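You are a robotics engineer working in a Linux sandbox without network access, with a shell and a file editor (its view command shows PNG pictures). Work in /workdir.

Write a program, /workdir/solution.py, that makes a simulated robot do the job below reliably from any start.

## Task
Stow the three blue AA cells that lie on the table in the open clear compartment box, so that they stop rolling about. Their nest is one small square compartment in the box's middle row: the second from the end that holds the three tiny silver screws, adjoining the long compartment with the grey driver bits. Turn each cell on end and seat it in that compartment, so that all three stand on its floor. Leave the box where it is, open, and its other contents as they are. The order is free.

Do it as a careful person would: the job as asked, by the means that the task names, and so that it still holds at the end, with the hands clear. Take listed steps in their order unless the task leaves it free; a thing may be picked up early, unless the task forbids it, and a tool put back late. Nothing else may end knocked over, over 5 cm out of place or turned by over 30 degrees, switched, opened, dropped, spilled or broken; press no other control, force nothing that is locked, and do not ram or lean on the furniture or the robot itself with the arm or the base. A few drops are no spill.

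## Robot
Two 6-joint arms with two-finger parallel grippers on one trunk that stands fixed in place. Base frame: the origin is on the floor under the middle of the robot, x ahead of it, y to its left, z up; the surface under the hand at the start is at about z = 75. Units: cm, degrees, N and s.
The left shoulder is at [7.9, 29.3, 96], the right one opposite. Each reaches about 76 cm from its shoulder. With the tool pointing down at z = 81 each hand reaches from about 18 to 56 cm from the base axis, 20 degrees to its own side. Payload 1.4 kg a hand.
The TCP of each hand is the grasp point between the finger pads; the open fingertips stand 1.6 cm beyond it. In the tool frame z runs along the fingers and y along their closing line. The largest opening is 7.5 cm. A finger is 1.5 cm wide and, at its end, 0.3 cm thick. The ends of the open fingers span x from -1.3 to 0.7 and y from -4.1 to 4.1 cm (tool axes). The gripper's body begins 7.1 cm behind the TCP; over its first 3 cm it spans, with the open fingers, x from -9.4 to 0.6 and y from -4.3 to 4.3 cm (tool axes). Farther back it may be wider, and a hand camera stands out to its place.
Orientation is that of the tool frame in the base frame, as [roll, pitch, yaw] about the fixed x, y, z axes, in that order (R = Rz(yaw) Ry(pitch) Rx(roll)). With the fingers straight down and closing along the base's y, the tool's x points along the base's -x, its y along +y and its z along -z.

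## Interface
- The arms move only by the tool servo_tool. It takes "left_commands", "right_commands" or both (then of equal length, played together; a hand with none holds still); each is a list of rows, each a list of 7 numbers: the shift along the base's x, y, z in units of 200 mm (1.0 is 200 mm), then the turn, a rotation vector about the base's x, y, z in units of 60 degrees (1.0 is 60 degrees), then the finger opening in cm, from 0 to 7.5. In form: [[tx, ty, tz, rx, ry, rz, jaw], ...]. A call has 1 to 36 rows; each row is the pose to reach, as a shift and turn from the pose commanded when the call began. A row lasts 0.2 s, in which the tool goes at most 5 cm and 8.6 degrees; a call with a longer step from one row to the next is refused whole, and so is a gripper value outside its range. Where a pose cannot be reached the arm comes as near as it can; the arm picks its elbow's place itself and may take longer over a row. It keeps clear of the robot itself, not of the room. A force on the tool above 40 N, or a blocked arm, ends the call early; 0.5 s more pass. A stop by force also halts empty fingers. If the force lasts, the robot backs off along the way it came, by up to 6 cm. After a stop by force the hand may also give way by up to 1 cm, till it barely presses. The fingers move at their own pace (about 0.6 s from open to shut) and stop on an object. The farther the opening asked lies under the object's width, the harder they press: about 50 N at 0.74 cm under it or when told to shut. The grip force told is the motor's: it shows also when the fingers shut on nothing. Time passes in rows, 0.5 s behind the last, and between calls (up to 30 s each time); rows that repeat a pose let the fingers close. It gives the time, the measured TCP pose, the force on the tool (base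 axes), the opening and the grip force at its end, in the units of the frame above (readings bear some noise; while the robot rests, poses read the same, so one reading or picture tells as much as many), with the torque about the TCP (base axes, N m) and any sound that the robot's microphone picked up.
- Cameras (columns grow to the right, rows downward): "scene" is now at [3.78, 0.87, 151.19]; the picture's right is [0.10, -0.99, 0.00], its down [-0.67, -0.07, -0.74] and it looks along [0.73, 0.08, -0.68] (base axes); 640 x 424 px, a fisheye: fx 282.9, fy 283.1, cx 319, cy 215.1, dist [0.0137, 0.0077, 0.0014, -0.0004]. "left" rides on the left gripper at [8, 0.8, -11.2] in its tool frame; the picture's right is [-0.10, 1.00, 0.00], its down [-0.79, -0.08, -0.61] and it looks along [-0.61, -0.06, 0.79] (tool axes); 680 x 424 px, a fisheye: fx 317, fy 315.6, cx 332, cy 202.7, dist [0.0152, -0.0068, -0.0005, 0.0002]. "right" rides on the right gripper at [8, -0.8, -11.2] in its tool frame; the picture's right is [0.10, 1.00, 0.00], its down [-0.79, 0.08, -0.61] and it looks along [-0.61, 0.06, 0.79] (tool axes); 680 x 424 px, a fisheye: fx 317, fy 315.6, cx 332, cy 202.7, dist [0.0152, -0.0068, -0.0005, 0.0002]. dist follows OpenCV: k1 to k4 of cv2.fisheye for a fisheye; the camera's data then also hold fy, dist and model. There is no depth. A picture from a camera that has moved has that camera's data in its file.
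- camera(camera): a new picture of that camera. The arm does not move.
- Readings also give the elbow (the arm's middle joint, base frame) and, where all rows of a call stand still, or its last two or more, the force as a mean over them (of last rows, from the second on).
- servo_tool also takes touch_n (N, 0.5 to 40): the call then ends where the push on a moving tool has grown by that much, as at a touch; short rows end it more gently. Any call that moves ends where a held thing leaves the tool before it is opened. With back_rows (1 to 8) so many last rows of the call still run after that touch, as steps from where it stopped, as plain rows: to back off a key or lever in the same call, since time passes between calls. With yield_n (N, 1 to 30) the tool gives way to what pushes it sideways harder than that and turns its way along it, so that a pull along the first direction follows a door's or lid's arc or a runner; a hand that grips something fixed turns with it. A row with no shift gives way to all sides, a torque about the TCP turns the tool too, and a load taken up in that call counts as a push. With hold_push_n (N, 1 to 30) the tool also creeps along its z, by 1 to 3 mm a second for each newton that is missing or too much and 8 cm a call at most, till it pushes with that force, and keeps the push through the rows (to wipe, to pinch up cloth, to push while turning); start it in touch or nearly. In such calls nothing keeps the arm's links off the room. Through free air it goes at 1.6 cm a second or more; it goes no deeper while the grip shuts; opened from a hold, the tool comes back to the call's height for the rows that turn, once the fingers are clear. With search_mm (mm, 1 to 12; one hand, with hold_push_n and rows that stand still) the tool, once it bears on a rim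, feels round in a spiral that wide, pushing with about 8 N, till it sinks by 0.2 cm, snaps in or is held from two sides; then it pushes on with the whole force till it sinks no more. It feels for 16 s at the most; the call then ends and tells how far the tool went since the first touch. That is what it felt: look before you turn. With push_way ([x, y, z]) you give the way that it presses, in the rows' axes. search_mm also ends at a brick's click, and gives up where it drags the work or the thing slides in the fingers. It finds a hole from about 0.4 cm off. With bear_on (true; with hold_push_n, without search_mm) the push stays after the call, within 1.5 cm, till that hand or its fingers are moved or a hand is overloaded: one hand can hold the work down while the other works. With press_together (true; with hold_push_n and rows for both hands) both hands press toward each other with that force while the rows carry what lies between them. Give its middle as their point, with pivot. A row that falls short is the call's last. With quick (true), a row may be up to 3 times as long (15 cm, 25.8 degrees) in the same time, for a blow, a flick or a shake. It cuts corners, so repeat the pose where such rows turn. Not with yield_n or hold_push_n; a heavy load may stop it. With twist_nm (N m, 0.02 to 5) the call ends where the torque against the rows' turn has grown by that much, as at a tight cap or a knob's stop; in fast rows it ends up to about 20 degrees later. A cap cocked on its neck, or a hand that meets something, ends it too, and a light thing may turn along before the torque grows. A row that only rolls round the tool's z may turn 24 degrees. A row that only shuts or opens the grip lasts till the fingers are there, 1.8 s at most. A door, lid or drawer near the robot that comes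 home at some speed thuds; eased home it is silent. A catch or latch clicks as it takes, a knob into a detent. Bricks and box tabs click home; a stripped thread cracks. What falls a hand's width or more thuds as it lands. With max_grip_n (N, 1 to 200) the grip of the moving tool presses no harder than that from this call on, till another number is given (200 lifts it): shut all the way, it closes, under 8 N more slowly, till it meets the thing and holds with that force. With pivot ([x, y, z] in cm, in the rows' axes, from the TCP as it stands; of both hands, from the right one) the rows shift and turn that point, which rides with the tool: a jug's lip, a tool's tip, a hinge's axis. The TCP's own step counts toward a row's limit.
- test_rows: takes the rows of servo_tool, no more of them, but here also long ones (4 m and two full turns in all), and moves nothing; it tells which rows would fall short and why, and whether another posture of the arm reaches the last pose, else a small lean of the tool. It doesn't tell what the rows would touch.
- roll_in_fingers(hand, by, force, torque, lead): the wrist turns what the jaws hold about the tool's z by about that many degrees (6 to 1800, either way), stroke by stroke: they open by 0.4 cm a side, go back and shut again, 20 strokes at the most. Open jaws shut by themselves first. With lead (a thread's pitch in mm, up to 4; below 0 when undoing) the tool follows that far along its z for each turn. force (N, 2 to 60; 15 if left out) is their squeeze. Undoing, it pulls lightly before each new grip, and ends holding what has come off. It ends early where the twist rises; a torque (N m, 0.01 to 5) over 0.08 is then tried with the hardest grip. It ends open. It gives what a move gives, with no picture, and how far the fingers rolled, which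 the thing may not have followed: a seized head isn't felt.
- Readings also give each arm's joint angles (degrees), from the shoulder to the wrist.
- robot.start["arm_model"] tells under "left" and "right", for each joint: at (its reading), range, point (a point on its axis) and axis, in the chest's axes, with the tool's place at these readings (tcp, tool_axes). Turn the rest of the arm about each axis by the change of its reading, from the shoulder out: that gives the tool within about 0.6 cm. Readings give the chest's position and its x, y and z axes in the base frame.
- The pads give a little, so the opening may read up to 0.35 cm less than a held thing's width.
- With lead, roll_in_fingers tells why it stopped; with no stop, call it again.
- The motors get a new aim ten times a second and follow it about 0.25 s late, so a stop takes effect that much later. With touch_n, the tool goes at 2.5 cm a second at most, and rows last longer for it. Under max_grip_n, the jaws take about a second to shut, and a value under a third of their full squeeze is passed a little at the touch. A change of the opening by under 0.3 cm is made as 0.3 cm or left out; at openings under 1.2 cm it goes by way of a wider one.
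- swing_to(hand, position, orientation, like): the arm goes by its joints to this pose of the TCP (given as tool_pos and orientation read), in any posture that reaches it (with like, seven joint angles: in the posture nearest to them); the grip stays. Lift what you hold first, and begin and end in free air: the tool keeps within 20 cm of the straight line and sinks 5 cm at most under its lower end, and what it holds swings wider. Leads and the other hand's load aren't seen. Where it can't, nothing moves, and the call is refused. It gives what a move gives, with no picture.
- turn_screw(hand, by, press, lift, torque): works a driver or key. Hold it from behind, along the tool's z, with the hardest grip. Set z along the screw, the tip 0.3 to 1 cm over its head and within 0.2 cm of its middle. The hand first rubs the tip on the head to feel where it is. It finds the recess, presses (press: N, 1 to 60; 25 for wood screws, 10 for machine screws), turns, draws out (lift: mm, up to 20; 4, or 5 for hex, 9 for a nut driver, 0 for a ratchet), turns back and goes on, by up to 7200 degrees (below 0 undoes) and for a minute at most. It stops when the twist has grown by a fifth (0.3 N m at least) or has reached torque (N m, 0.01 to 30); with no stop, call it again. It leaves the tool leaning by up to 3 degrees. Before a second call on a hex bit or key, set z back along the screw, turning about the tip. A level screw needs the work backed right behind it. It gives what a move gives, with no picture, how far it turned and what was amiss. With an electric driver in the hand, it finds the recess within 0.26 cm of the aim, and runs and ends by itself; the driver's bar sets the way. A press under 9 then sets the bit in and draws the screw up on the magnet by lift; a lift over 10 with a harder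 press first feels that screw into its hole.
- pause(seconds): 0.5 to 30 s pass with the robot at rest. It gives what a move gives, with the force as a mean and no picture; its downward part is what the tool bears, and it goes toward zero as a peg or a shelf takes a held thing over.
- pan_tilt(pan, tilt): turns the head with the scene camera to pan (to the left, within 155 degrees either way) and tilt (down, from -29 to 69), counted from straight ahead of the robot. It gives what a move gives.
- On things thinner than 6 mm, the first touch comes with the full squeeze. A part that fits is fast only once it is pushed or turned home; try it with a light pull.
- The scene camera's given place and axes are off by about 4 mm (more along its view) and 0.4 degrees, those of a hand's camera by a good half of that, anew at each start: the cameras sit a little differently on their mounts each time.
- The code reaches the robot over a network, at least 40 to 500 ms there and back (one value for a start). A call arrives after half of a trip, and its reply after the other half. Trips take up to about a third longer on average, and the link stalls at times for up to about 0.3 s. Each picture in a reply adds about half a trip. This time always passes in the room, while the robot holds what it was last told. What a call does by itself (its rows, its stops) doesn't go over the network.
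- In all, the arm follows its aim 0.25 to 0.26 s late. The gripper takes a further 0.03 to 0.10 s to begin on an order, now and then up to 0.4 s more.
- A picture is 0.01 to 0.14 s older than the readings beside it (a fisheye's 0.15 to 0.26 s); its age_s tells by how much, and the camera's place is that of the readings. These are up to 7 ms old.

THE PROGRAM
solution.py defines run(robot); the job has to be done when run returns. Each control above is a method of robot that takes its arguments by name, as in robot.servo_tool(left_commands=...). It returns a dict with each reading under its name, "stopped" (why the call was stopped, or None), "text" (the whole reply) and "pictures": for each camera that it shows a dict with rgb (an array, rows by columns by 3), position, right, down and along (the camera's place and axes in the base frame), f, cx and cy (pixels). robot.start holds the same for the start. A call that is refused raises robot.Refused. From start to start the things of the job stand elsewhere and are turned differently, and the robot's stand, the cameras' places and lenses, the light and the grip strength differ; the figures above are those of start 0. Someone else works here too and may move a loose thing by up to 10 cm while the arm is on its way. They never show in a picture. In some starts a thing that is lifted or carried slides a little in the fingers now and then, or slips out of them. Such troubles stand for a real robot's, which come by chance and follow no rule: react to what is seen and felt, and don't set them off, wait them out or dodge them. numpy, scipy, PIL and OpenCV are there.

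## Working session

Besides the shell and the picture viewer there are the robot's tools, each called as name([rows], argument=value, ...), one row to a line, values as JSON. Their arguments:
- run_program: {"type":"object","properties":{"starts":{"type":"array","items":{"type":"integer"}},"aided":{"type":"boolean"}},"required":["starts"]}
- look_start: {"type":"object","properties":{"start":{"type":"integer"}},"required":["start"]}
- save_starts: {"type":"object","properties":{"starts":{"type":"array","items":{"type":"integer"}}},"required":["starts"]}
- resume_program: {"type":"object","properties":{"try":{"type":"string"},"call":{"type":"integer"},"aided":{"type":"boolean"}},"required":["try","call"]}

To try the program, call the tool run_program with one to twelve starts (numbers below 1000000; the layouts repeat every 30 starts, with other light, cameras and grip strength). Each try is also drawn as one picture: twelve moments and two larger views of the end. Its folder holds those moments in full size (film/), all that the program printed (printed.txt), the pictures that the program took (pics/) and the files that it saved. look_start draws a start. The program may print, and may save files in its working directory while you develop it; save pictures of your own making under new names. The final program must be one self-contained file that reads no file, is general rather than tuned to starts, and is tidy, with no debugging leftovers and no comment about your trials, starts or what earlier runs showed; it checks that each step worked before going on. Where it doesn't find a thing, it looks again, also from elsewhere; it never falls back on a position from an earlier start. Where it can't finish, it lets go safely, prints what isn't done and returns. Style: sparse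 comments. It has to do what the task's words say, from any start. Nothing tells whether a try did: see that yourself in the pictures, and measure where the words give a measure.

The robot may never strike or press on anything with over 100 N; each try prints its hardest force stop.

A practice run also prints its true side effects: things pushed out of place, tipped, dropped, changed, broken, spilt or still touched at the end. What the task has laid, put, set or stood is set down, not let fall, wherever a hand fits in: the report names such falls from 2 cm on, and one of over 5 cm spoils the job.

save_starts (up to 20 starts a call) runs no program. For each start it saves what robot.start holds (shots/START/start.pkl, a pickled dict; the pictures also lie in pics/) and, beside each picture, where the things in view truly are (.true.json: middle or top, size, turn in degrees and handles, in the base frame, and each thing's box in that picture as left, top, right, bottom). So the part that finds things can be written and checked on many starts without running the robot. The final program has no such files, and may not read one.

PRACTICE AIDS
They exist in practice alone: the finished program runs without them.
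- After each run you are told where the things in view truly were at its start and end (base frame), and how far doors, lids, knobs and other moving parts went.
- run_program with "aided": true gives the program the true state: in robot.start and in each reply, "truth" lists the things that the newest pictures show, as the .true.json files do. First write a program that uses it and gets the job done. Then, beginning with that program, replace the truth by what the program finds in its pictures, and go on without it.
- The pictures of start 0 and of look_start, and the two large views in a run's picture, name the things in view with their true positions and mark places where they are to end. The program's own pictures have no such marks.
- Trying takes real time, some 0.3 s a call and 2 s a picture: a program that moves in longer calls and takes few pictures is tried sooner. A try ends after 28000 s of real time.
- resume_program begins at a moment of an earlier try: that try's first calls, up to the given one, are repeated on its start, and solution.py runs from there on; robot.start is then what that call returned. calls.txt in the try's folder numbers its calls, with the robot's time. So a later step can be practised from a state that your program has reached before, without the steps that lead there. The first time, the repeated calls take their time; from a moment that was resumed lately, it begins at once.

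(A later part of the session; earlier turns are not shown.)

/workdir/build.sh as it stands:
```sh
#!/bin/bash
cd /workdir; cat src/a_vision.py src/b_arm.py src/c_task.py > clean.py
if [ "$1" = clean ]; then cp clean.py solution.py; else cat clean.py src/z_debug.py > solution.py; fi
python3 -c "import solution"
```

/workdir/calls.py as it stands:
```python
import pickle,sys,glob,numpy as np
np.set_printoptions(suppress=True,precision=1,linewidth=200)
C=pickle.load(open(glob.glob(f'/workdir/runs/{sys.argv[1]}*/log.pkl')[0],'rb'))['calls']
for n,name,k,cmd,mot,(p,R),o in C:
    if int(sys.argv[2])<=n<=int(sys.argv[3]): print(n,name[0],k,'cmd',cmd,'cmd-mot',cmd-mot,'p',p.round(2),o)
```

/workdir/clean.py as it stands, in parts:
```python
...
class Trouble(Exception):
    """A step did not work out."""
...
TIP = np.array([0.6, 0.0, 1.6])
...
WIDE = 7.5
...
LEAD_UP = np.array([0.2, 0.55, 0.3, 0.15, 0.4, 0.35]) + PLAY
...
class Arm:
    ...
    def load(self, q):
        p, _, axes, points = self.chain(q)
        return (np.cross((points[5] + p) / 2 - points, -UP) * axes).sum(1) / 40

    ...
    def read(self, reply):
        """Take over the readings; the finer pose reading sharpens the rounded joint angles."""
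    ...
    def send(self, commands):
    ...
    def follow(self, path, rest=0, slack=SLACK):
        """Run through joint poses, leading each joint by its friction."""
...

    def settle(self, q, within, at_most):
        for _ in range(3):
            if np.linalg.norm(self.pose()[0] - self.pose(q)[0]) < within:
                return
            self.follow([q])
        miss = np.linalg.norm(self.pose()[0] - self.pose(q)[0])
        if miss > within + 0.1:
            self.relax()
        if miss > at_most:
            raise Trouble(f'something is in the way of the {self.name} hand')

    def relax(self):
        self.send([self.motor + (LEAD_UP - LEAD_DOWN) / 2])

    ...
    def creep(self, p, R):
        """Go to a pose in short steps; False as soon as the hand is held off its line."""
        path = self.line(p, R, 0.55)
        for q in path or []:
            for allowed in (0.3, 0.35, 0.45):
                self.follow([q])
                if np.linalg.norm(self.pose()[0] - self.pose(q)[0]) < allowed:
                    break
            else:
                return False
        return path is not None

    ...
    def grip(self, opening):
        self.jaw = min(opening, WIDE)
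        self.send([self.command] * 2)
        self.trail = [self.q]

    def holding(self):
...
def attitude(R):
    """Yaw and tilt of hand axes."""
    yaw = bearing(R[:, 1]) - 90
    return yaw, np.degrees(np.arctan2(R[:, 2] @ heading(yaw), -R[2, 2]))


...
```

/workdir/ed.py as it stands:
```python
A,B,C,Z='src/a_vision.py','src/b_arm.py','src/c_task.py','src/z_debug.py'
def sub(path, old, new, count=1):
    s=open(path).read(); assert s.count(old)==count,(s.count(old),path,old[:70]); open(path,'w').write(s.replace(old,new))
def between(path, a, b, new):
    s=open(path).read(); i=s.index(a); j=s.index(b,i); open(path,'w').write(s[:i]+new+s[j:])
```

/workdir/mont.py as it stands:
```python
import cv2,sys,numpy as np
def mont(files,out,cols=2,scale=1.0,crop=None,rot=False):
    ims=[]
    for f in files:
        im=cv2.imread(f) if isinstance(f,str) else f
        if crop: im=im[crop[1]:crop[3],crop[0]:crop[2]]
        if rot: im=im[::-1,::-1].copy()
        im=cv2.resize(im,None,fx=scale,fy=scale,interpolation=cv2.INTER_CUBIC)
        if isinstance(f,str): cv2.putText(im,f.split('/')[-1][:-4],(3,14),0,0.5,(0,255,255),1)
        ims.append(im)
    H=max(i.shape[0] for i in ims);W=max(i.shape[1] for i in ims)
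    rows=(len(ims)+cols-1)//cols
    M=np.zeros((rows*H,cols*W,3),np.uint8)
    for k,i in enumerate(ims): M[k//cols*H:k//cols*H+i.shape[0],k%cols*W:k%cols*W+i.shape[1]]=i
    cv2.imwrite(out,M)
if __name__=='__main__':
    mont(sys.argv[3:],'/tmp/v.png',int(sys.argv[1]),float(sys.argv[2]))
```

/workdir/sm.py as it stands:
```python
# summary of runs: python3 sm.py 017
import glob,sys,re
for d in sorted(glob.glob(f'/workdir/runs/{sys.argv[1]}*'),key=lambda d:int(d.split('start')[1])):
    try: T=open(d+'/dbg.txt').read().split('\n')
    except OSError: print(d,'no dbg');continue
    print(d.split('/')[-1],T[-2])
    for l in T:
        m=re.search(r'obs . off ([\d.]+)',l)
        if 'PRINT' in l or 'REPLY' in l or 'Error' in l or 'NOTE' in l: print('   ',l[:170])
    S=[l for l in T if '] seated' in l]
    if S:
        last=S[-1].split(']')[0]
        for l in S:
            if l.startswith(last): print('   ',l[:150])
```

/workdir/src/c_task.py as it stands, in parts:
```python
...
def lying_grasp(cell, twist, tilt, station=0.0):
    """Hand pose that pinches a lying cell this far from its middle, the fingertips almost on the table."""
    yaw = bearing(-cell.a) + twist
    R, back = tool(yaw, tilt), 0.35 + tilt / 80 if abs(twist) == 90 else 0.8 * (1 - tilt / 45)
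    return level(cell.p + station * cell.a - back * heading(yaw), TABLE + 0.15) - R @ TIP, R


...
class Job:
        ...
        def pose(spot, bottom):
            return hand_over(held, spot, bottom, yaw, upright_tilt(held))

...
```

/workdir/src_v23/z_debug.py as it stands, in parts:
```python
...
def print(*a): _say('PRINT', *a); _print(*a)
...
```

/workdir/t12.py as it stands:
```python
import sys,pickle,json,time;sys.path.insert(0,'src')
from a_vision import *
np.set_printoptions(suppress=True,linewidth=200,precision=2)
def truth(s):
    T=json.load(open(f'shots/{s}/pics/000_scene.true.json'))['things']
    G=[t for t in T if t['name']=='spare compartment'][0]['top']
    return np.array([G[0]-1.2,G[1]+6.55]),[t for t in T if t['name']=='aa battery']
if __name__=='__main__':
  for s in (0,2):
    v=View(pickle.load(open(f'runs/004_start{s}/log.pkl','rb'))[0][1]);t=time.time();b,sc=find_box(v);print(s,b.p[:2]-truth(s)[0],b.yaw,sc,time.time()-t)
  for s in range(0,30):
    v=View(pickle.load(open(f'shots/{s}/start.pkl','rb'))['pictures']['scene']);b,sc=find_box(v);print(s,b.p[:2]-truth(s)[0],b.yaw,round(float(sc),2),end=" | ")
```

run_program(starts=[140,143,148], aided=true)

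```text
start 140: the program ran to its end; ended at 707 s after 403 calls; force stops 1, the hardest at 40 N; side effects: none; picture: runs/028_start140/film.png
truly, at the start (base frame, cm): aa battery middle [43.8, 8.4, 75.7], turned 151.0 degrees; spare compartment top [47.9, -16.6, 75.2], turned 90.0 degrees; aa battery middle [50.3, -35.2, 75.7], turned -127.0 degrees; aa battery middle [38.0, 23.0, 75.7], turned -167.0 degrees; bit holder middle [40.9, -15.1, 75.6], turned 88.0 degrees; flat driver bit middle [42.1, -17.4, 75.5], turned -90.0 degrees; cross driver bit middle [42.1, -16.4, 75.5], turned -92.0 degrees; black screw middle [42.4, -10.7, 75.5], turned 83.0 degrees; steel bolt middle [40.5, -8.9, 75.4], turned -83.0 degrees; steel bolt middle [40.7, -7.8, 75.4], turned 94.0 degrees; brass bolt middle [41.1, -7.2, 75.4], turned -88.0 degrees; steel bolt middle [40.8, -6.3, 75.4], turned 89.0 degrees; compartment box middle [46.8, -10.0, 76.9], turned 90.0 degrees; nylon wing screw middle [40.5, -4.9, 75.5], turned 90.0 degrees; nylon wing screw middle [40.7, -4.0, 75.5], turned -90.0 degrees; nylon wing screw middle [40.5, -3.1, 75.5], turned 90.0 degrees
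truly, at the end (base frame, cm): aa battery middle [48.1, -15.7, 77.7], turned 177.0 degrees; spare compartment top [48.0, -16.6, 75.2], turned 90.0 degrees; aa battery middle [46.9, -17.4, 77.7], turned 164.0 degrees; aa battery middle [49.0, -17.6, 77.7], turned 164.0 degrees; short screw middle [42.7, -21.5, 75.4], turned -6.0 degrees; short screw middle [41.8, -20.6, 75.4], turned -82.0 degrees; flat driver bit middle [42.1, -17.4, 75.5], turned -90.0 degrees; cross driver bit middle [42.1, -16.4, 75.5], turned -92.0 degrees; rudder middle [63.4, 50.7, 90.6], turned to 0.0 degrees (shut 0.0, open 25.0); bit holder middle [41.0, -15.1, 75.7], turned 88.0 degrees; black screw middle [40.0, -12.2, 75.5], turned 44.0 degrees; elevator middle [64.1, 50.9, 84.2], turned to -0.0 degrees (shut 0.0, open 25.0); servo lead hank middle [54.6, -20.2, 76.7], turned 90.0 degrees; black screw middle [42.5, -10.7, 75.5], turned 83.0 degrees; steel bolt middle [40.8, -9.3, 75.5], turned 96.0 degrees; steel bolt middle [40.5, -8.9, 75.5], turned -83.0 degrees
truly, parts that move: rudder turns from 0 (shut) to 25 (open) degrees: 0 at the start, 0 to 0 on the way, 0 at the end; elevator turns from 0 (shut) to 25 (open) degrees: -0 at the start, -0 to -0 on the way, -0 at the end; compartment box lid turns from 0 (shut) to 181 (open) degrees: 181 at the start, 181 to 181 on the way, 181 at the end; kitchen scale tare button slides from 0 (shut) to 2 (open) mm: -0 at the start, -0 to -0 on the way, -0 at the end; servo tester power button slides from 0 (shut) to 2 (open) mm: -0 at the start, -0 to -0 on the way, -0 at the end
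Setback: the right arm stopped: stopped in row 1 (right hand): the force on the tool passed its limit at 40 N (the readings are from after the stop); the commanded pose is now the measured one
Setback: no further cell was found on the table
seated 3

start 143: the program ran to its end; ended at 578 s after 343 calls; force stops 0; side effects: none; picture: runs/028_start143/film.png
truly, at the start (base frame, cm): aa battery middle [42.6, 22.6, 75.7], turned -25.0 degrees; spare compartment top [42.9, -11.6, 75.2], turned 90.0 degrees; aa battery middle [38.3, -27.5, 75.7], turned 161.0 degrees; aa battery middle [32.9, 30.0, 75.7], turned -173.0 degrees; bit holder middle [35.9, -10.1, 75.6], turned 88.0 degrees; cross driver bit middle [37.1, -11.4, 75.5], turned -92.0 degrees; steel bolt middle [35.8, -4.3, 75.4], turned 96.0 degrees; flat driver bit middle [37.1, -12.4, 75.5], turned -90.0 degrees; black screw middle [37.4, -5.7, 75.5], turned 83.0 degrees; steel bolt middle [35.5, -3.9, 75.4], turned -83.0 degrees; steel bolt middle [35.7, -2.8, 75.4], turned 94.0 degrees; brass bolt middle [36.1, -2.2, 75.4], turned -88.0 degrees; steel bolt middle [35.8, -1.3, 75.4], turned 89.0 degrees; compartment box middle [41.8, -5.0, 76.9], turned 90.0 degrees; nylon wing screw middle [35.5, 0.1, 75.5], turned 90.0 degrees; nylon wing screw middle [35.7, 1.0, 75.5], turned -90.0 degrees
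truly, at the end (base frame, cm): aa battery middle [44.0, -12.4, 77.7], turned 164.0 degrees; spare compartment top [43.0, -11.6, 75.2], turned 90.0 degrees; aa battery middle [42.0, -12.7, 77.7], turned 164.0 degrees; aa battery middle [42.9, -11.0, 77.7], turned 165.0 degrees; rudder middle [58.4, 55.7, 90.6], turned to 0.0 degrees (shut 0.0, open 25.0); short screw middle [35.6, -16.8, 75.4], turned 141.0 degrees; elevator middle [59.1, 55.9, 84.2], turned to -0.0 degrees (shut 0.0, open 25.0); flat driver bit middle [37.1, -12.4, 75.5], turned -90.0 degrees; cross driver bit middle [37.1, -11.4, 75.5], turned -92.0 degrees; bit holder middle [36.0, -10.1, 75.7], turned 88.0 degrees; pliers middle [60.8, -46.7, 75.8], turned -118.0 degrees; servo lead hank middle [49.6, -15.2, 76.7], turned 90.0 degrees; tail wheel middle [60.8, 55.6, 76.3], turned to -0.0 degrees (shut 0.0, open 360.0); hex nut middle [36.2, 7.0, 75.4], turned 176.0 degrees; hex nut middle [34.6, 6.6, 75.4], turned 130.0 degrees; black screw middle [35.0, -7.2, 75.5], turned 44.0 degrees
truly, parts that move: rudder turns from 0 (shut) to 25 (open) degrees: 0 at the start, 0 to 0 on the way, 0 at the end; elevator turns from 0 (shut) to 25 (open) degrees: -0 at the start, -0 to -0 on the way, -0 at the end; tail wheel turns from 0 (shut) to 360 (open) degrees: -0 at the start, -0 to -0 on the way, -0 at the end; compartment box lid turns from 0 (shut) to 181 (open) degrees: 181 at the start, 181 to 181 on the way, 181 at the end; kitchen scale tare button slides from 0 (shut) to 2 (open) mm: -0 at the start, -0 to -0 on the way, -0 at the end; servo tester power button slides from 0 (shut) to 2 (open) mm: -0 at the start, -0 to -0 on the way, -0 at the end
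Setback: the cell is not where it was
seated 3

start 148: the program ran to its end; ended at 522 s after 326 calls; force stops 0; side effects: none; picture: runs/028_start148/film.png
truly, at the start (base frame, cm): aa battery middle [55.6, 16.2, 75.7], turned 163.0 degrees; spare compartment top [53.0, -11.6, 75.2], turned 90.0 degrees; aa battery middle [45.4, -23.6, 75.7], turned -38.0 degrees; aa battery middle [49.1, 16.8, 75.7], turned -82.0 degrees; bit holder middle [45.9, -10.1, 75.6], turned 88.0 degrees; flat driver bit middle [47.1, -12.4, 75.5], turned -90.0 degrees; cross driver bit middle [47.1, -11.4, 75.5], turned -92.0 degrees; steel bolt middle [45.5, -3.9, 75.4], turned -83.0 degrees; steel bolt middle [45.7, -2.8, 75.4], turned 94.0 degrees; nylon wing screw middle [45.7, 1.0, 75.5], turned -90.0 degrees; nylon wing screw middle [45.5, 1.9, 75.5], turned 90.0 degrees; nylon wing screw middle [45.7, 2.8, 75.5], turned -90.0 degrees; compartment box middle [51.8, -5.0, 76.9], turned 90.0 degrees; servo lead hank middle [59.6, -15.1, 76.7], turned 90.0 degrees; servo lead hank middle [59.6, -8.9, 76.4], turned 90.0 degrees; servo lead hank middle [59.6, -0.9, 76.4], turned 90.0 degrees
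truly, at the end (base frame, cm): aa battery middle [53.1, -10.8, 77.7], turned -129.0 degrees; spare compartment top [53.0, -11.6, 75.2], turned 90.0 degrees; aa battery middle [52.0, -12.7, 77.7], turned 164.0 degrees; aa battery middle [54.0, -12.5, 77.7], turned 164.0 degrees; short screw middle [45.6, -16.8, 75.4], turned 141.0 degrees; short screw middle [47.7, -16.4, 75.4], turned -6.0 degrees; short screw middle [46.8, -15.6, 75.4], turned -82.0 degrees; flat driver bit middle [47.1, -12.4, 75.5], turned -90.0 degrees; cross driver bit middle [47.1, -11.4, 75.5], turned -92.0 degrees; bit holder middle [46.0, -10.1, 75.6], turned 88.0 degrees; rudder middle [68.4, 55.7, 90.6], turned to 0.0 degrees (shut 0.0, open 25.0); hex nut middle [44.6, 6.6, 75.4], turned 130.0 degrees; hex nut middle [46.2, 7.0, 75.4], turned 176.0 degrees
truly, parts that move: rudder turns from 0 (shut) to 25 (open) degrees: 0 at the start, 0 to 0 on the way, 0 at the end; compartment box lid turns from 0 (shut) to 181 (open) degrees: 181 at the start, 181 to 181 on the way, 181 at the end
seated 3
```

```bash
cd /workdir && python3 sm.py 028; grep -n -B12 -A40 "PRINT Setback: the right" runs/028_start140/dbg.txt | cut -c1-170
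```

```text
028_start140 [403 707s] end cpu 45
    [159 280s] REPLY stopped in row 1 (right hand): the force on the tool passed its limit at 40 N (the readings are from after the stop); the commanded pose is now the measu
    [159 280s] PRINT Setback: the right arm stopped: stopped in row 1 (right hand): the force on the tool passed its limit at 40 N (the readings are from after the stop); the
    [309 549s] PRINT Setback: no further cell was found on the table
    [318 567s] NOTE stray [ 4.63 -0.64 77.64] lean 4+ dir -167 score 0.69 err [ 0.13  0.04 -0.06] yaw 165.0 tilt 90
    [318 567s] NOTE retrieve right [ 5.83 -7.16 77.64] att [-30.  10.] tip [ 4.6  -6.55 78.3 ] 2.2 room 0.34
    [400 697s] seated [-1.1  -0.83 77.62] lean 1+ dir -35 score 0.80 err [ 0.    0.05 -0.08] yaw 164.0 tilt 90
    [400 697s] seated [ 0.91 -0.98 77.65] lean 2+ dir -38 score 0.73 err [-0.09  0.1  -0.05] yaw 164.0 tilt 90
    [400 697s] seated [ 0.22  0.97 77.64] lean 4+ dir -124 score 0.71 err [ 0.12  0.15 -0.06] yaw 177.0 tilt 90
028_start143 [343 578s] end cpu 34
    [240 403s] PRINT Setback: the cell is not where it was
    [340 568s] seated [ 0.07  0.57 77.65] lean 4+ dir 152 score 0.73 err [ 0.17  0.05 -0.05] yaw 165.0 tilt 90
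    [340 568s] seated [ 1.02 -0.68 77.64] lean 4+ dir -107 score 0.71 err [ 0.02  0.2  -0.06] yaw 164.0 tilt 90
    [340 568s] seated [-1.04 -1.09 77.62] lean 1+ dir -12 score 0.69 err [-0.04  0.09 -0.08] yaw 164.0 tilt 90
028_start148 [326 522s] end cpu 32
    [323 512s] seated [ 0.22  0.77 77.63] lean 2+ dir 130 score 0.81 err [ 0.12  0.05 -0.07] yaw -129.0 tilt 90
    [323 512s] seated [-0.91 -1.07 77.62] lean 1+ dir -156 score 0.77 err [ 0.09  0.11 -0.08] yaw 164.0 tilt 90
    [323 512s] seated [ 0.78 -0.91 77.78] lean 6+ dir 11 score 0.69 err [-0.22  0.07  0.08] yaw 164.0 tilt 90
47-[127 228s]   fix 0.74 [-0.22 -0.09  0.1 ] [ 0.19  0.01 -0.11]
48-[127 228s] obs l off 0.4 loc [-2.89 18.22 75.66] yaw 150 lean 90 mis 0.08 ev 3.8 err [ 0.11 -0.18 -0.04] yaw 151.0 tilt 0
49-[129 231s]   fix 0.47 [0. 0. 0.] [0. 0. 0.]
50-[129 231s] obs l off 0.1 loc [-2.93 18.24 75.61] yaw 150 lean 90 mis 0.07 ev 5.8 err [ 0.07 -0.16 -0.09] yaw 151.0 tilt 0
51-[135 239s] grip 0 1.3 tip [-3.61 18.52 75.14]
52-[136 246s] carry l [-12.84   4.12  76.86] yaw -120 tilt 0
53-[143 253s] down [-0.05  0.05 -0.07]
54-[144 254s] grip 4.5 4.5 tip [-12.59   4.7   75.19]
55-[150 267s]   fix 0.86 [0.02 0.18 0.05] [-0.28  0.12 -0.1 ]
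56-[150 267s] obs r off 0.5 loc [-12.54   4.23  75.68] yaw 60 lean 90 mis 0.06 ev 7.5 err [ 0.06  0.03 -0.02] yaw 61.0 tilt 21
57-[152 272s]   fix 0.85 [ 0.15 -0.33 -0.09] [ 0.35 -0.12  0.05]
58-[159 280s] REPLY stopped in row 1 (right hand): the force on the tool passed its limit at 40 N (the readings are from after the stop); the commanded pose is now the me
59:[159 280s] PRINT Setback: the right arm stopped: stopped in row 1 (right hand): the force on the tool passed its limit at 40 N (the readings are from after the stop); 
60-[164 314s] carry r [-0.08 -7.51 80.82] yaw -0 tilt 18
61-[167 317s] down [0.89 0.22 1.25]
62-[168 318s] grip 2.27 2.29 tip [ 0.84 -7.27 80.33]
63-[175 328s] survey [45.85 -8.75  0.  ] -1.0 []
64-[177 332s]   fix 0.87 [-0.06  0.08 -0.06] [-0.06 -0.08  0.04]
65-[179 334s]   fix 0.84 [0.08 0.02 0.22] [-0.09  0.36  0.21]
66-[181 338s]   fix 0.89 [ 0.03 -0.17 -0.07] [-0.03 -0.05 -0.16]
67-[186 348s]   fix 0.58 [0. 0. 0.] [0. 0. 0.]
68-[191 356s]   fix 0.67 [0. 0. 0.] [0. 0. 0.]
69-[193 360s]   fix 0.50 [0. 0. 0.] [0. 0. 0.]
70-[198 367s]   fix 0.51 [0. 0. 0.] [0. 0. 0.]
71-[198 367s] obs l off 4.2 loc [-8.65 33.12 75.67] yaw -168 lean 90 mis 0.09 ev 2.1 err [ 0.15  0.12 -0.03] yaw -167.0 tilt 0
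72-[200 369s]   fix 0.50 [0. 0. 0.] [0. 0. 0.]
73-[200 369s] obs l off 0.1 loc [-8.64 32.99 75.68] yaw -168 lean 90 mis 0.09 ev 4.3 err [ 0.16 -0.01 -0.02] yaw -167.0 tilt 0
74-[202 373s]   fix 0.57 [0. 0. 0.] [0. 0. 0.]
75-[202 373s] obs l off 0.0 loc [-8.63 33.   75.63] yaw -168 lean 90 mis 0.07 ev 6.6 err [ 0.17 -0.   -0.07] yaw -167.0 tilt 0
76-[205 378s] grip 0 1.3 tip [-9.48 32.85 75.1 ]
77-[206 386s] carry l [-12.81   4.16  76.84] yaw -120 tilt 0
78-[213 393s] down [ 0.01 -0.06 -0.05]
79-[214 394s] grip 4.5 4.5 tip [-12.14   4.27  75.17]
80-[220 407s]   fix 0.82 [0.01 0.15 0.06] [-0.16  0.1   0.  ]
81-[220 407s] obs r off 0.4 loc [-12.85   4.29  75.67] yaw 59 lean 90 mis 0.08 ev 8.3 err [ 0.05 -0.01 -0.03] yaw 61.0 tilt 22
82-[222 412s]   fix 0.82 [ 0.15 -0.31 -0.09] [ 0.23 -0.07  0.01]
83-[228 420s] grip 0 1.3 tip [-12.94   3.76  75.3 ]
84-[230 432s] carry r [  0.02 -20.68  79.15] yaw -90 tilt -47
85-[239 441s] down [0.13 0.08 0.03]
86-[240 442s] grip 4.5 4.5 tip [  0.14 -19.01  78.53]
87-[241 444s] plan [0.55 0.6 ] [ 1. -1.] (np.float64(-1.0), 20)
88-[243 449s]   fix 0.89 [-0.07  0.02 -0.07] [-0.14 -0.09  0.05]
89-[243 449s] obs r off 0.3 loc [  0.12 -19.7   77.48] yaw -180 lean 0 mis 0.13 ev 1.0 err [ 0.02  0.2  -0.02] yaw 62.0 tilt 90
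90-[246 454s] grip 0 1.3 tip [ -0.33 -19.67  78.86]
91-[249 457s]   fix 0.91 [-0.07  0.02  0.04] [-0.02  0.11 -0.03]
92-[249 457s] held [0.64 0.02 3.14] d [-0.02  0.02  0.07] tilt 18.3 loc [  1.17 -16.19  82.19] yaw -7 lean 2 mis 0.09 ev 0.0 err [ 0.07  0.21 -0.11] yaw -139.0 tilt 90
93-[252 461s]   fix 0.88 [-0.11  0.03  0.06] [-0.06 -0.09 -0.02]
94-[252 461s] held [0.64 0.02 3.15] d [-0.02  0.02  0.08] tilt 18.2 loc [ 1.62 -6.   83.49] yaw -84 lean 0 mis 0.23 ev 0.0 err [ 0.12  0.1  -0.11] yaw 178.0 tilt 91
95-[259 468s] creep [ 0.09 -0.02  0.1 ] J3 89
96-[260 468s]   fix 0.86 [ 0.06 -0.05 -0.02] [0.11 0.04 0.  ]
97-[262 470s]   fix 0.88 [ 0.   -0.01  0.02] [0.02 0.05 0.  ]
98-[262 470s] carry r [ 1.83 -7.54 80.9 ] yaw -1 tilt 18
99-[269 478s] down [ 0.16 -0.01 -0.02]
```

```bash
cd /workdir && python3 calls.py 028_start140 150 162; python3 calls.py 028_start140 221 229; grep -l "force on the tool" runs/*/dbg.txt; grep -h "force on the tool" runs/0[12]*/dbg.txt | grep REPLY | cut -c1-120
```

```text
151 r 15 cmd [ 34.9  15.6 143.8 -20.4  72.  -21.2] cmd-mot [ 0.2  0.6  0.4 -0.7 -0.2 -0. ] p [32.4 -5.5 80.2] 3.56
153 r 3 cmd [ 35.6  19.1 144.2 -24.4  73.4 -19.5] cmd-mot [ 0.3  0.5  0.2 -0.7  0.4  0.3] p [32.5 -5.8 78.7] 3.56
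154 r 1 cmd [ 35.7  19.1 143.6 -24.6  73.4 -19.5] cmd-mot [ 0.2  0.4 -0.3 -0.7  0.2  0.3] p [32.5 -5.6 78.7] 3.56
155 r 8 cmd [ 34.9  24.6 144.9 -30.4  73.4 -19.5] cmd-mot [-0.   1.3 -0.  -0.7  0.2  0.3] p [32.6 -5.8 76.9] 3.56
156 r 1 cmd [ 35.6  25.  144.3 -30.7  72.5 -19.5] cmd-mot [ 0.3  1.6 -0.6 -1.  -0.7  0.1] p [32.6 -5.8 76.9] 3.56
157 r 1 cmd [ 35.7  25.4 144.1 -31.   72.4 -19.5] cmd-mot [ 0.4  1.9 -0.7 -1.2 -0.8  0.1] p [32.6 -5.8 76.9] 3.56
158 r 1 cmd [ 35.8  25.6 143.9 -31.2  72.3 -19.5] cmd-mot [ 0.4  2.1 -0.8 -1.5 -0.9  0.1] p [32.6 -5.7 76.9] 3.56
221 r 15 cmd [ 35.5  15.3 144.4 -20.9  72.7 -20.3] cmd-mot [ 0.1  0.6  0.2 -0.3 -0.2 -0.2] p [32.  -5.3 80.2] 3.59
223 r 3 cmd [ 36.1  18.8 144.9 -25.   74.  -18.7] cmd-mot [ 0.1  0.6  0.2 -0.5  0.2  0.4] p [32.2 -5.6 78.8] 3.59
224 r 9 cmd [ 35.5  24.3 145.5 -31.1  73.2 -18.7] cmd-mot [-0.3  1.2 -0.1 -0.9 -0.4  0.1] p [32.1 -5.6 76.9] 3.59
225 r 1 cmd [ 35.4  24.7 145.  -31.5  73.2 -18.7] cmd-mot [-0.1  1.6 -0.6 -1.2  0.1  0. ] p [32.1 -5.6 76.9] 3.59
226 r 1 cmd [ 36.2  25.  144.8 -31.8  74.1 -19.3] cmd-mot [ 0.3  1.9 -0.8 -1.4  0.7 -0.7] p [32.1 -5.6 76.9] 3.59
227 r 1 cmd [ 36.2  25.3 144.6 -32.1  74.3 -19.5] cmd-mot [ 0.3  2.1 -0.9 -1.7  0.8 -0.7] p [32.1 -5.6 76.9] 3.56
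228 r 2 cmd [ 36.2  25.3 144.6 -32.1  74.3 -19.5] cmd-mot [ 0.4  1.4 -0.7 -0.1  0.6 -0.4] p [32.6 -5.3 76.9] 1.3
runs/024_start136/dbg.txt
runs/028_start140/dbg.txt
[127 238s] REPLY stopped in row 5 (right hand): the force on the tool passed its limit at 40 N (the readings are from af
[159 280s] REPLY stopped in row 1 (right hand): the force on the tool passed its limit at 40 N (the readings are from af
```

```bash
cd /workdir && python3 show.py 028_start140 150 152 -k 2 && cat > solution.py <<'E'
import numpy as np
def run(robot):
    def show(tag, r): print(tag, r['right_tool_pos'], r['right_orientation'], r['right_wrist_force'], r['right_wrist_torque'], r['right_opening'], (r.get('stopped') or '')[:60])
    show('start', robot.start)
    show('pause', robot.pause(seconds=0.5))
    robot.camera(camera='right'); robot.pan_tilt(pan=-10, tilt=69); robot.pause(seconds=0.5); robot.camera(camera='scene')
    for o in (3.2, 2.8, 2.4, 2.0, 1.6, 0):
        r = robot.servo_tool(right_commands=[[0,0,0,0,0,0,o]] * 2); show('jaw %.1f' % o, r)
        if r['stopped']: break
    robot.camera(camera='right')
E
```

```text
(no output)
```

resume_program(try="028_start140", call=158)

```text
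start 140: the program ran to its end; ended at 284 s after 7 calls; force stops 1, the hardest at 40 N; side effects: none; picture: runs/029_start140/film.png
truly, at the start (base frame, cm): aa battery middle [43.8, 8.4, 75.7], turned 151.0 degrees; spare compartment top [47.9, -16.6, 75.2], turned 90.0 degrees; aa battery middle [50.3, -35.2, 75.7], turned -127.0 degrees; aa battery middle [38.0, 23.0, 75.7], turned -167.0 degrees; bit holder middle [40.9, -15.1, 75.6], turned 88.0 degrees; flat driver bit middle [42.1, -17.4, 75.5], turned -90.0 degrees; cross driver bit middle [42.1, -16.4, 75.5], turned -92.0 degrees; black screw middle [42.4, -10.7, 75.5], turned 83.0 degrees; steel bolt middle [40.5, -8.9, 75.4], turned -83.0 degrees; steel bolt middle [40.7, -7.8, 75.4], turned 94.0 degrees; brass bolt middle [41.1, -7.2, 75.4], turned -88.0 degrees; steel bolt middle [40.8, -6.3, 75.4], turned 89.0 degrees; compartment box middle [46.8, -10.0, 76.9], turned 90.0 degrees; nylon wing screw middle [40.5, -4.9, 75.5], turned 90.0 degrees; nylon wing screw middle [40.7, -4.0, 75.5], turned -90.0 degrees; nylon wing screw middle [40.5, -3.1, 75.5], turned 90.0 degrees
truly, at the end (base frame, cm): aa battery middle [34.2, -5.8, 75.7], turned 61.0 degrees; spare compartment top [47.9, -16.6, 75.2], turned 90.0 degrees; aa battery middle [46.9, -17.4, 77.7], turned 25.0 degrees; aa battery middle [38.0, 23.0, 75.7], turned -167.0 degrees; nylon wing screw middle [40.5, -4.9, 75.5], turned 90.0 degrees; steel bolt middle [40.7, -7.8, 75.4], turned 94.0 degrees; steel bolt middle [40.8, -6.3, 75.4], turned 89.0 degrees; steel bolt middle [40.5, -8.9, 75.4], turned -83.0 degrees; steel bolt middle [40.8, -9.3, 75.4], turned 96.0 degrees; nylon wing screw middle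 [40.5, -3.1, 75.5], turned 90.0 degrees; brass bolt middle [41.1, -7.2, 75.4], turned -88.0 degrees; nylon wing screw middle [40.7, -4.0, 75.5], turned -90.0 degrees; black screw middle [40.0, -12.2, 75.5], turned 44.0 degrees; nylon wing screw middle [40.7, -2.2, 75.5], turned -90.0 degrees; black screw middle [42.4, -10.7, 75.5], turned 83.0 degrees; bit holder middle [40.9, -15.1, 75.6], turned 88.0 degrees
truly, parts that move: rudder turns from 0 (shut) to 25 (open) degrees: 0 at the start, 0 to 0 on the way, 0 at the end; elevator turns from 0 (shut) to 25 (open) degrees: -0 at the start, -0 to -0 on the way, -0 at the end; compartment box lid turns from 0 (shut) to 181 (open) degrees: 181 at the start, 181 to 181 on the way, 181 at the end
start [33.42, -6.47, 76.9] [-178.6, 44.1, -118.2] [-6.7, -7.8, 11.2] [-0.12, -0.22, -0.08] 3.56 
pause [33.42, -6.47, 76.9] [-178.6, 44.1, -118.2] [-7.1, -7.5, 11.3] [-0.12, -0.21, -0.14] 3.56 
jaw 3.2 [33.56, -6.49, 76.96] [-178.3, 44.2, -118.2] [-0.1, -1.3, 1.2] [-0.14, 0.06, -0.03] 3.15 stopped in row 1 (right hand): the force on the tool passed
```

```bash
cd /workdir && ls runs/029_start140/pics; python3 - <<'E'
import cv2,glob,numpy as np
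f=sorted(glob.glob('/workdir/runs/029_start140/pics/*.png'))
ims=[cv2.imread(x) for x in f]
r=[i for x,i in zip(f,ims) if 'right' in x][-2]; s=[i for x,i in zip(f,ims) if 'scene' in x][-1]
a=cv2.resize(r[60:260,220:440],None,fx=3,fy=3,interpolation=cv2.INTER_CUBIC); b=cv2.resize(s[100:300,200:440],None,fx=3,fy=3,interpolation=cv2.INTER_CUBIC)
cv2.imwrite('/tmp/v.png',np.hstack([a,b]))
E
```

```text
189_right.json
189_right.png
193_scene.json
193_scene.png
195_right.json
195_right.png
```

View /tmp/v.png

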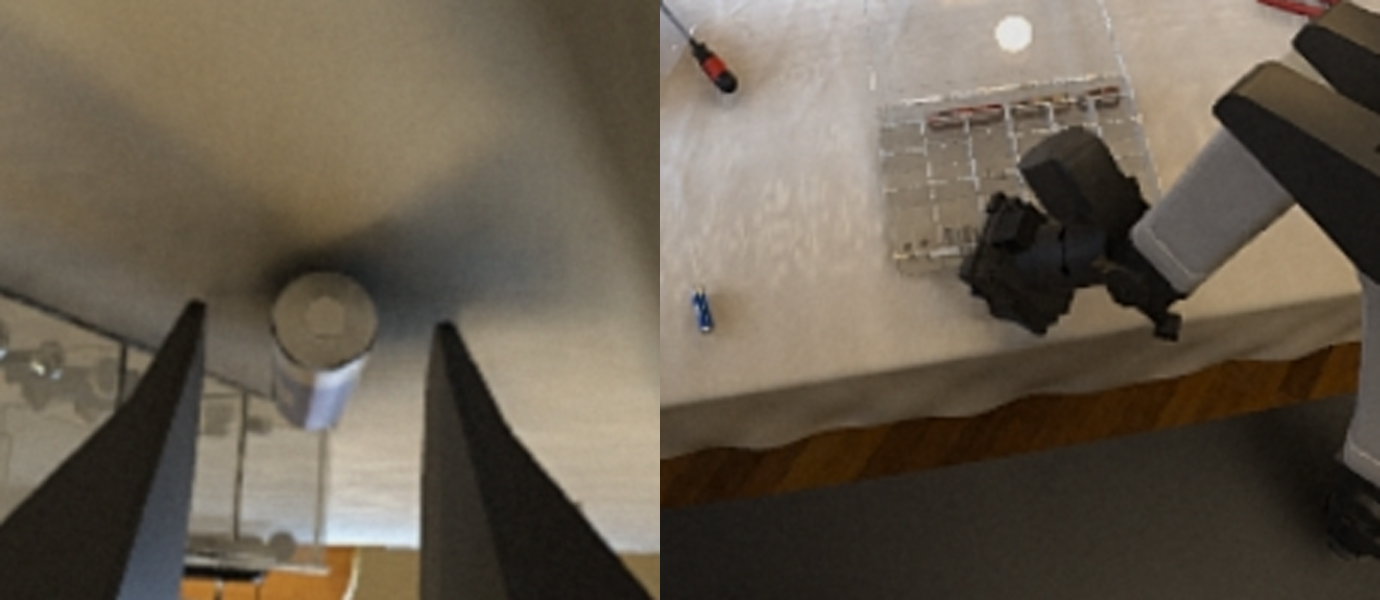

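```bash
cd /workdir && cat > solution.py <<'E'
import numpy as np
def run(robot):
    def show(tag, r): print(tag, r['right_tool_pos'], r['right_wrist_force'], r['right_opening'], (r.get('stopped') or '')[:70])
    def go(d, o, n=2): return robot.servo_tool(right_commands=[[*(np.array(d)*(i+1)/n/20),0,0,0,o] for i in range(n)])
    show('up', go([-0.1,-0.15,0.75], 3.6))
    for k in range(6):
        show('close', go([0,0,0], 2.4)); show('open', go([0,0,0], 3.6))
        r = go([0,0,-0.25], 3.6); show('down', r)
E
```

```text
(no output)
```

resume_program(try="028_start140", call=158)

```text
start 140: the program ran to its end; ended at 303 s after 19 calls; force stops 1, the hardest at 40 N; side effects: none; picture: runs/030_start140/film.png
truly, at the start (base frame, cm): aa battery middle [43.8, 8.4, 75.7], turned 151.0 degrees; spare compartment top [47.9, -16.6, 75.2], turned 90.0 degrees; aa battery middle [50.3, -35.2, 75.7], turned -127.0 degrees; aa battery middle [38.0, 23.0, 75.7], turned -167.0 degrees; bit holder middle [40.9, -15.1, 75.6], turned 88.0 degrees; flat driver bit middle [42.1, -17.4, 75.5], turned -90.0 degrees; cross driver bit middle [42.1, -16.4, 75.5], turned -92.0 degrees; black screw middle [42.4, -10.7, 75.5], turned 83.0 degrees; steel bolt middle [40.5, -8.9, 75.4], turned -83.0 degrees; steel bolt middle [40.7, -7.8, 75.4], turned 94.0 degrees; brass bolt middle [41.1, -7.2, 75.4], turned -88.0 degrees; steel bolt middle [40.8, -6.3, 75.4], turned 89.0 degrees; compartment box middle [46.8, -10.0, 76.9], turned 90.0 degrees; nylon wing screw middle [40.5, -4.9, 75.5], turned 90.0 degrees; nylon wing screw middle [40.7, -4.0, 75.5], turned -90.0 degrees; nylon wing screw middle [40.5, -3.1, 75.5], turned 90.0 degrees
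truly, at the end (base frame, cm): aa battery middle [33.4, -5.3, 75.7], turned 62.0 degrees; spare compartment top [47.9, -16.6, 75.2], turned 90.0 degrees; aa battery middle [46.9, -17.4, 77.7], turned 25.0 degrees; aa battery middle [38.0, 23.0, 75.7], turned -167.0 degrees; nylon wing screw middle [40.5, -4.9, 75.5], turned 90.0 degrees; steel bolt middle [40.8, -6.3, 75.4], turned 89.0 degrees; steel bolt middle [40.7, -7.8, 75.4], turned 94.0 degrees; nylon wing screw middle [40.5, -3.1, 75.5], turned 90.0 degrees; steel bolt middle [40.5, -8.9, 75.4], turned -83.0 degrees; nylon wing screw middle [40.7, -4.0, 75.5], turned -90.0 degrees; steel bolt middle [40.8, -9.3, 75.4], turned 96.0 degrees; brass bolt middle [41.1, -7.2, 75.4], turned -88.0 degrees; nylon wing screw middle [40.7, -2.2, 75.5], turned -90.0 degrees; black screw middle [40.0, -12.2, 75.5], turned 44.0 degrees; black screw middle [42.4, -10.7, 75.5], turned 83.0 degrees; bit holder middle [40.9, -15.1, 75.6], turned 88.0 degrees
up [33.42, -6.47, 76.97] [-2.4, -2.4, 0.7] 3.59 
close [33.44, -6.31, 77.04] [-1.4, -1.6, -0.2] 2.39 
open [33.44, -6.21, 77.11] [0.2, -1.5, 1.2] 3.59 
down [33.46, -6.21, 77.01] [-0.2, -2.4, 2.0] 3.59 
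close [33.37, -6.18, 76.97] [-0.4, -0.8, 1.1] 2.39 
open [33.25, -6.09, 76.98] [-0.7, -2.7, 3.0] 3.56 
down [33.24, -6.08, 76.95] [-4.2, -3.7, 7.7] 3.56 
close [33.36, -6.06, 76.96] [-3.3, -3.1, 4.9] 2.37 
open [33.19, -6.03, 77.0] [-0.7, -0.5, 2.5] 3.56 
down [33.12, -5.98, 76.94] [-4.0, -4.2, 9.8] 3.56 
close [33.34, -5.93, 76.93] [-2.3, -2.8, 7.8] 2.34 
open [33.13, -5.83, 77.0] [-0.5, -1.3, 2.2] 3.54 
down [33.1, -5.83, 76.93] [-5.4, -4.3, 12.3] 3.54 
close [33.37, -5.86, 76.97] [0.4, -0.7, 0.6] 2.42 stopped in row 1 (right hand): the force on the tool passed its limit 
open [32.99, -5.7, 76.99] [-1.6, -1.8, 2.7] 3.61 
down [32.98, -5.7, 76.98] [-1.1, -1.5, 4.7] 3.61 
close [33.07, -5.76, 76.96] [-2.0, -1.2, 3.3] 2.42 
open [32.73, -5.59, 77.01] [-1.2, -0.8, 2.2] 3.59 
down [32.76, -5.62, 76.97] [-4.0, -3.4, 9.3] 3.59
```

```bash
cd /workdir && cat > t38.py <<'E'
import pickle,glob,re,sys,numpy as np
exec(open('clean.py').read())
np.set_printoptions(suppress=True,precision=2,linewidth=200)
rows=[]
for d in sorted(sum([glob.glob(f'runs/{r}*') for r in sys.argv[1:]],[])):
    try: C=pickle.load(open(d+'/log.pkl','rb'))['calls']
    except OSError: continue
    for a,b in zip(C,C[1:]):
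        if a[1]==b[1] and a[6]>2.5 and b[6]<1.6 and b[2]==2:
            p,R=a[5]; tip=p+R@TIP
            if tip[2]<76: rows.append((d[5:],a[0],a[1][0],round(attitude(R)[1]),tip.round(2),(a[3]-a[4]).round(1),a[4][2].round()))
print(len(rows))
for t in (0,1):
    z=np.array([r[4][2] for r in rows if (r[3]>35)==t]); print('slant' if t else 'steep',len(z),np.percentile(z,[0,10,50,90,100]))
for r in rows:
    if r[5][1]>1.15 or r[4][2]>75.28: print(*r)
E
python3 t38.py 017 018 019 020 023 024 028
```

```text
246
steep 116 [75.02 75.11 75.2  75.27 75.49]
slant 130 [75.04 75.11 75.19 75.25 75.33]
017_start1 257 r 43 [33.24 -7.49 75.2 ] [ 0.5  1.4 -0.9 -0.9  0.7 -0.1] 145.0
018_start10 133 r 43 [29.05  3.74 75.23] [-0.3  2.  -1.  -1.5 -0.3  0.1] 137.0
018_start4 218 r 43 [33.27 -6.34 75.23] [-0.3  1.9 -0.4 -1.9 -0.8 -0. ] 145.0
018_start5 195 r 43 [38.09 -1.09 75.3 ] [ 0.3  1.  -0.4 -0.6 -0.3  0.1] 126.0
018_start7 32 r 10 [ 51.98 -32.04  75.38] [ 0.2  1.4  0.3 -0.4 -0.6  0.2] 63.0
019_start13 33 r 0 [ 54.21 -27.53  75.36] [-0.1 -0.3  0.9 -0.8 -0.1 -0.3] 51.0
019_start15 31 r 30 [ 57.77 -30.58  75.14] [-0.3  1.4 -1.2  0.6 -0.2 -0.3] 55.0
019_start5 101 l 42 [61.13 16.26 75.31] [ 0.4  1.1  0.2 -0.6  0.9 -0.4] 55.0
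019_start5 185 l 0 [48.01 26.25 75.29] [-0.3  0.8  0.2 -0.3 -0.3  0.1] 69.0
019_start9 33 r 10 [ 53.   -27.91  75.29] [ 0.2  0.7  0.4 -0.5 -0.1 -0.3] 70.0
020_start17 31 r 0 [ 51.68 -20.64  75.37] [-0.3  1.3  0.6 -0.9 -0.2 -0.1] 60.0
020_start20 33 r 0 [ 50.3  -34.26  75.49] [-0.  -0.1  0.1 -0.3  0.1  0. ] 72.0
020_start20 55 r 43 [ 43.72 -32.27  75.26] [ 0.2  1.2  0.2 -1.5 -0.4 -0.7] 121.0
020_start20 147 r 43 [33.78 -5.66 75.25] [ 0.4  2.1 -0.9 -1.7  0.3 -0.5] 145.0
020_start21 135 r 43 [32.54 -5.45 75.29] [ 0.4  1.3 -0.5  0.6  0.2 -0.3] 145.0
024_start130 123 l 0 [44.99 27.69 75.43] [-0.  -0.1  0.1 -0.2  0.1 -0. ] 89.0
024_start130 150 r 43 [30.03  3.62 75.17] [-0.3  1.2 -0.6 -1.   0.3  0.1] 137.0
024_start131 53 r 43 [ 46.49 -28.81  75.25] [ 0.4  1.4  0.2 -1.7  1.1 -0.5] 122.0
024_start131 243 r 43 [37.19 -1.74 75.23] [-0.2  1.7 -0.6 -1.3 -0.6 -0.3] 130.0
024_start136 32 r 43 [ 52.57 -43.49  75.33] [ 0.2  1.6 -1.   0.5  0.9 -0.4] 90.0
028_start140 227 r 43 [32.44 -5.04 75.28] [ 0.3  2.1 -0.9 -1.7  0.8 -0.7] 146.0
```

```bash
cd /workdir && cat > t39.py <<'E'
import pickle,glob,re,sys,numpy as np
exec(open('clean.py').read())
np.set_printoptions(suppress=True,precision=2,linewidth=200)
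L=[];n=0
for d in sorted(sum([glob.glob(f'runs/{r}*') for r in sys.argv[1:]],[])):
    try: C=pickle.load(open(d+'/log.pkl','rb'))['calls']
    except OSError: continue
    downs=[int(x) for x in re.findall(r'\[(\d+) \d+s\] down',open(d+'/dbg.txt').read())]
    for a in C:
        if any(0<=k-a[0]<6 for k in downs): continue
        tip=a[5][0]+a[5][1]@TIP
        if tip[2]>76:
            n+=1;L.append((a[3]-a[4])[1])
            if L[-1]>1.3: print(d[5:],a[0],a[1][0],a[2],tip.round(1),(a[3]-a[4]).round(1),a[4][2].round(),a[6])
print(n,np.percentile(L,[50,90,99,99.9,100]))
E
python3 t39.py 019 020 024 028 | tail -40
```

```text
019_start13 224 r 29 [33.4 16.8 84.8] [ 0.1  1.3 -1.8  0.9 -0.  -0. ] 45.0 7.49
019_start5 35 r 3 [ 52.2 -23.9  79.5] [-0.2  1.3 -1.6  0.9 -0.8 -0.4] 48.0 1.25
024_start131 157 r 2 [ 51.1 -24.5  79.5] [-0.2  1.3 -0.9  0.7 -0.9 -0.3] 64.0 1.28
024_start136 211 l 1 [42.8 16.2 77.3] [-0.4  1.4 -1.1  0.6  0.3 -0.5] 110.0 3.6
024_start138 26 r 11 [ 47.  -26.1  78.8] [-0.2  1.3 -0.8  0.5  0.2  0.1] 69.0 2.76
3870 [0.43 0.79 1.07 1.32 1.4 ]
```

```bash
cd /workdir && python3 - <<'E'
from ed import *
between(B, '    def settle(self, q, within, at_most):', '    def relax(self):', '''    def miss(self, q):
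        return np.linalg.norm(self.pose()[0] - self.pose(q)[0])

    def pressing(self):
        """Whether the shoulder is held up by more than its friction."""
        return self.command[1] - self.motor[1] > LEAD_UP[1] + 0.85

    def settle(self, q, within, at_most):
        """Correct the pose a few times, without leaning on whatever holds the hand off it."""
        for _ in range(3):
            if self.miss(q) < within or self.pressing():
                break
            self.follow([q])
        miss = self.miss(q)
        if self.pressing() or miss > within + 0.1:
            self.relax()
        if miss > at_most:
            raise Trouble(f'something is in the way of the {self.name} hand')

''')
sub(B, "if np.linalg.norm(self.pose()[0] - self.pose(q)[0]) < allowed:", "if self.miss(q) < allowed:")
sub(B, '''        self.jaw = min(opening, WIDE)
        self.send([self.command] * 2)
        self.trail = [self.q]
''', '''        self.jaw, self.trail = min(opening, WIDE), [self.q]
        self.send([self.command] * 2)
''')
sub(C, "TABLE + 0.15) - R @ TIP, R", "TABLE + 0.2) - R @ TIP, R")
E
./build.sh; python3 t16.py | grep -c -E "FAIL|BAD"
```

```text
0
```

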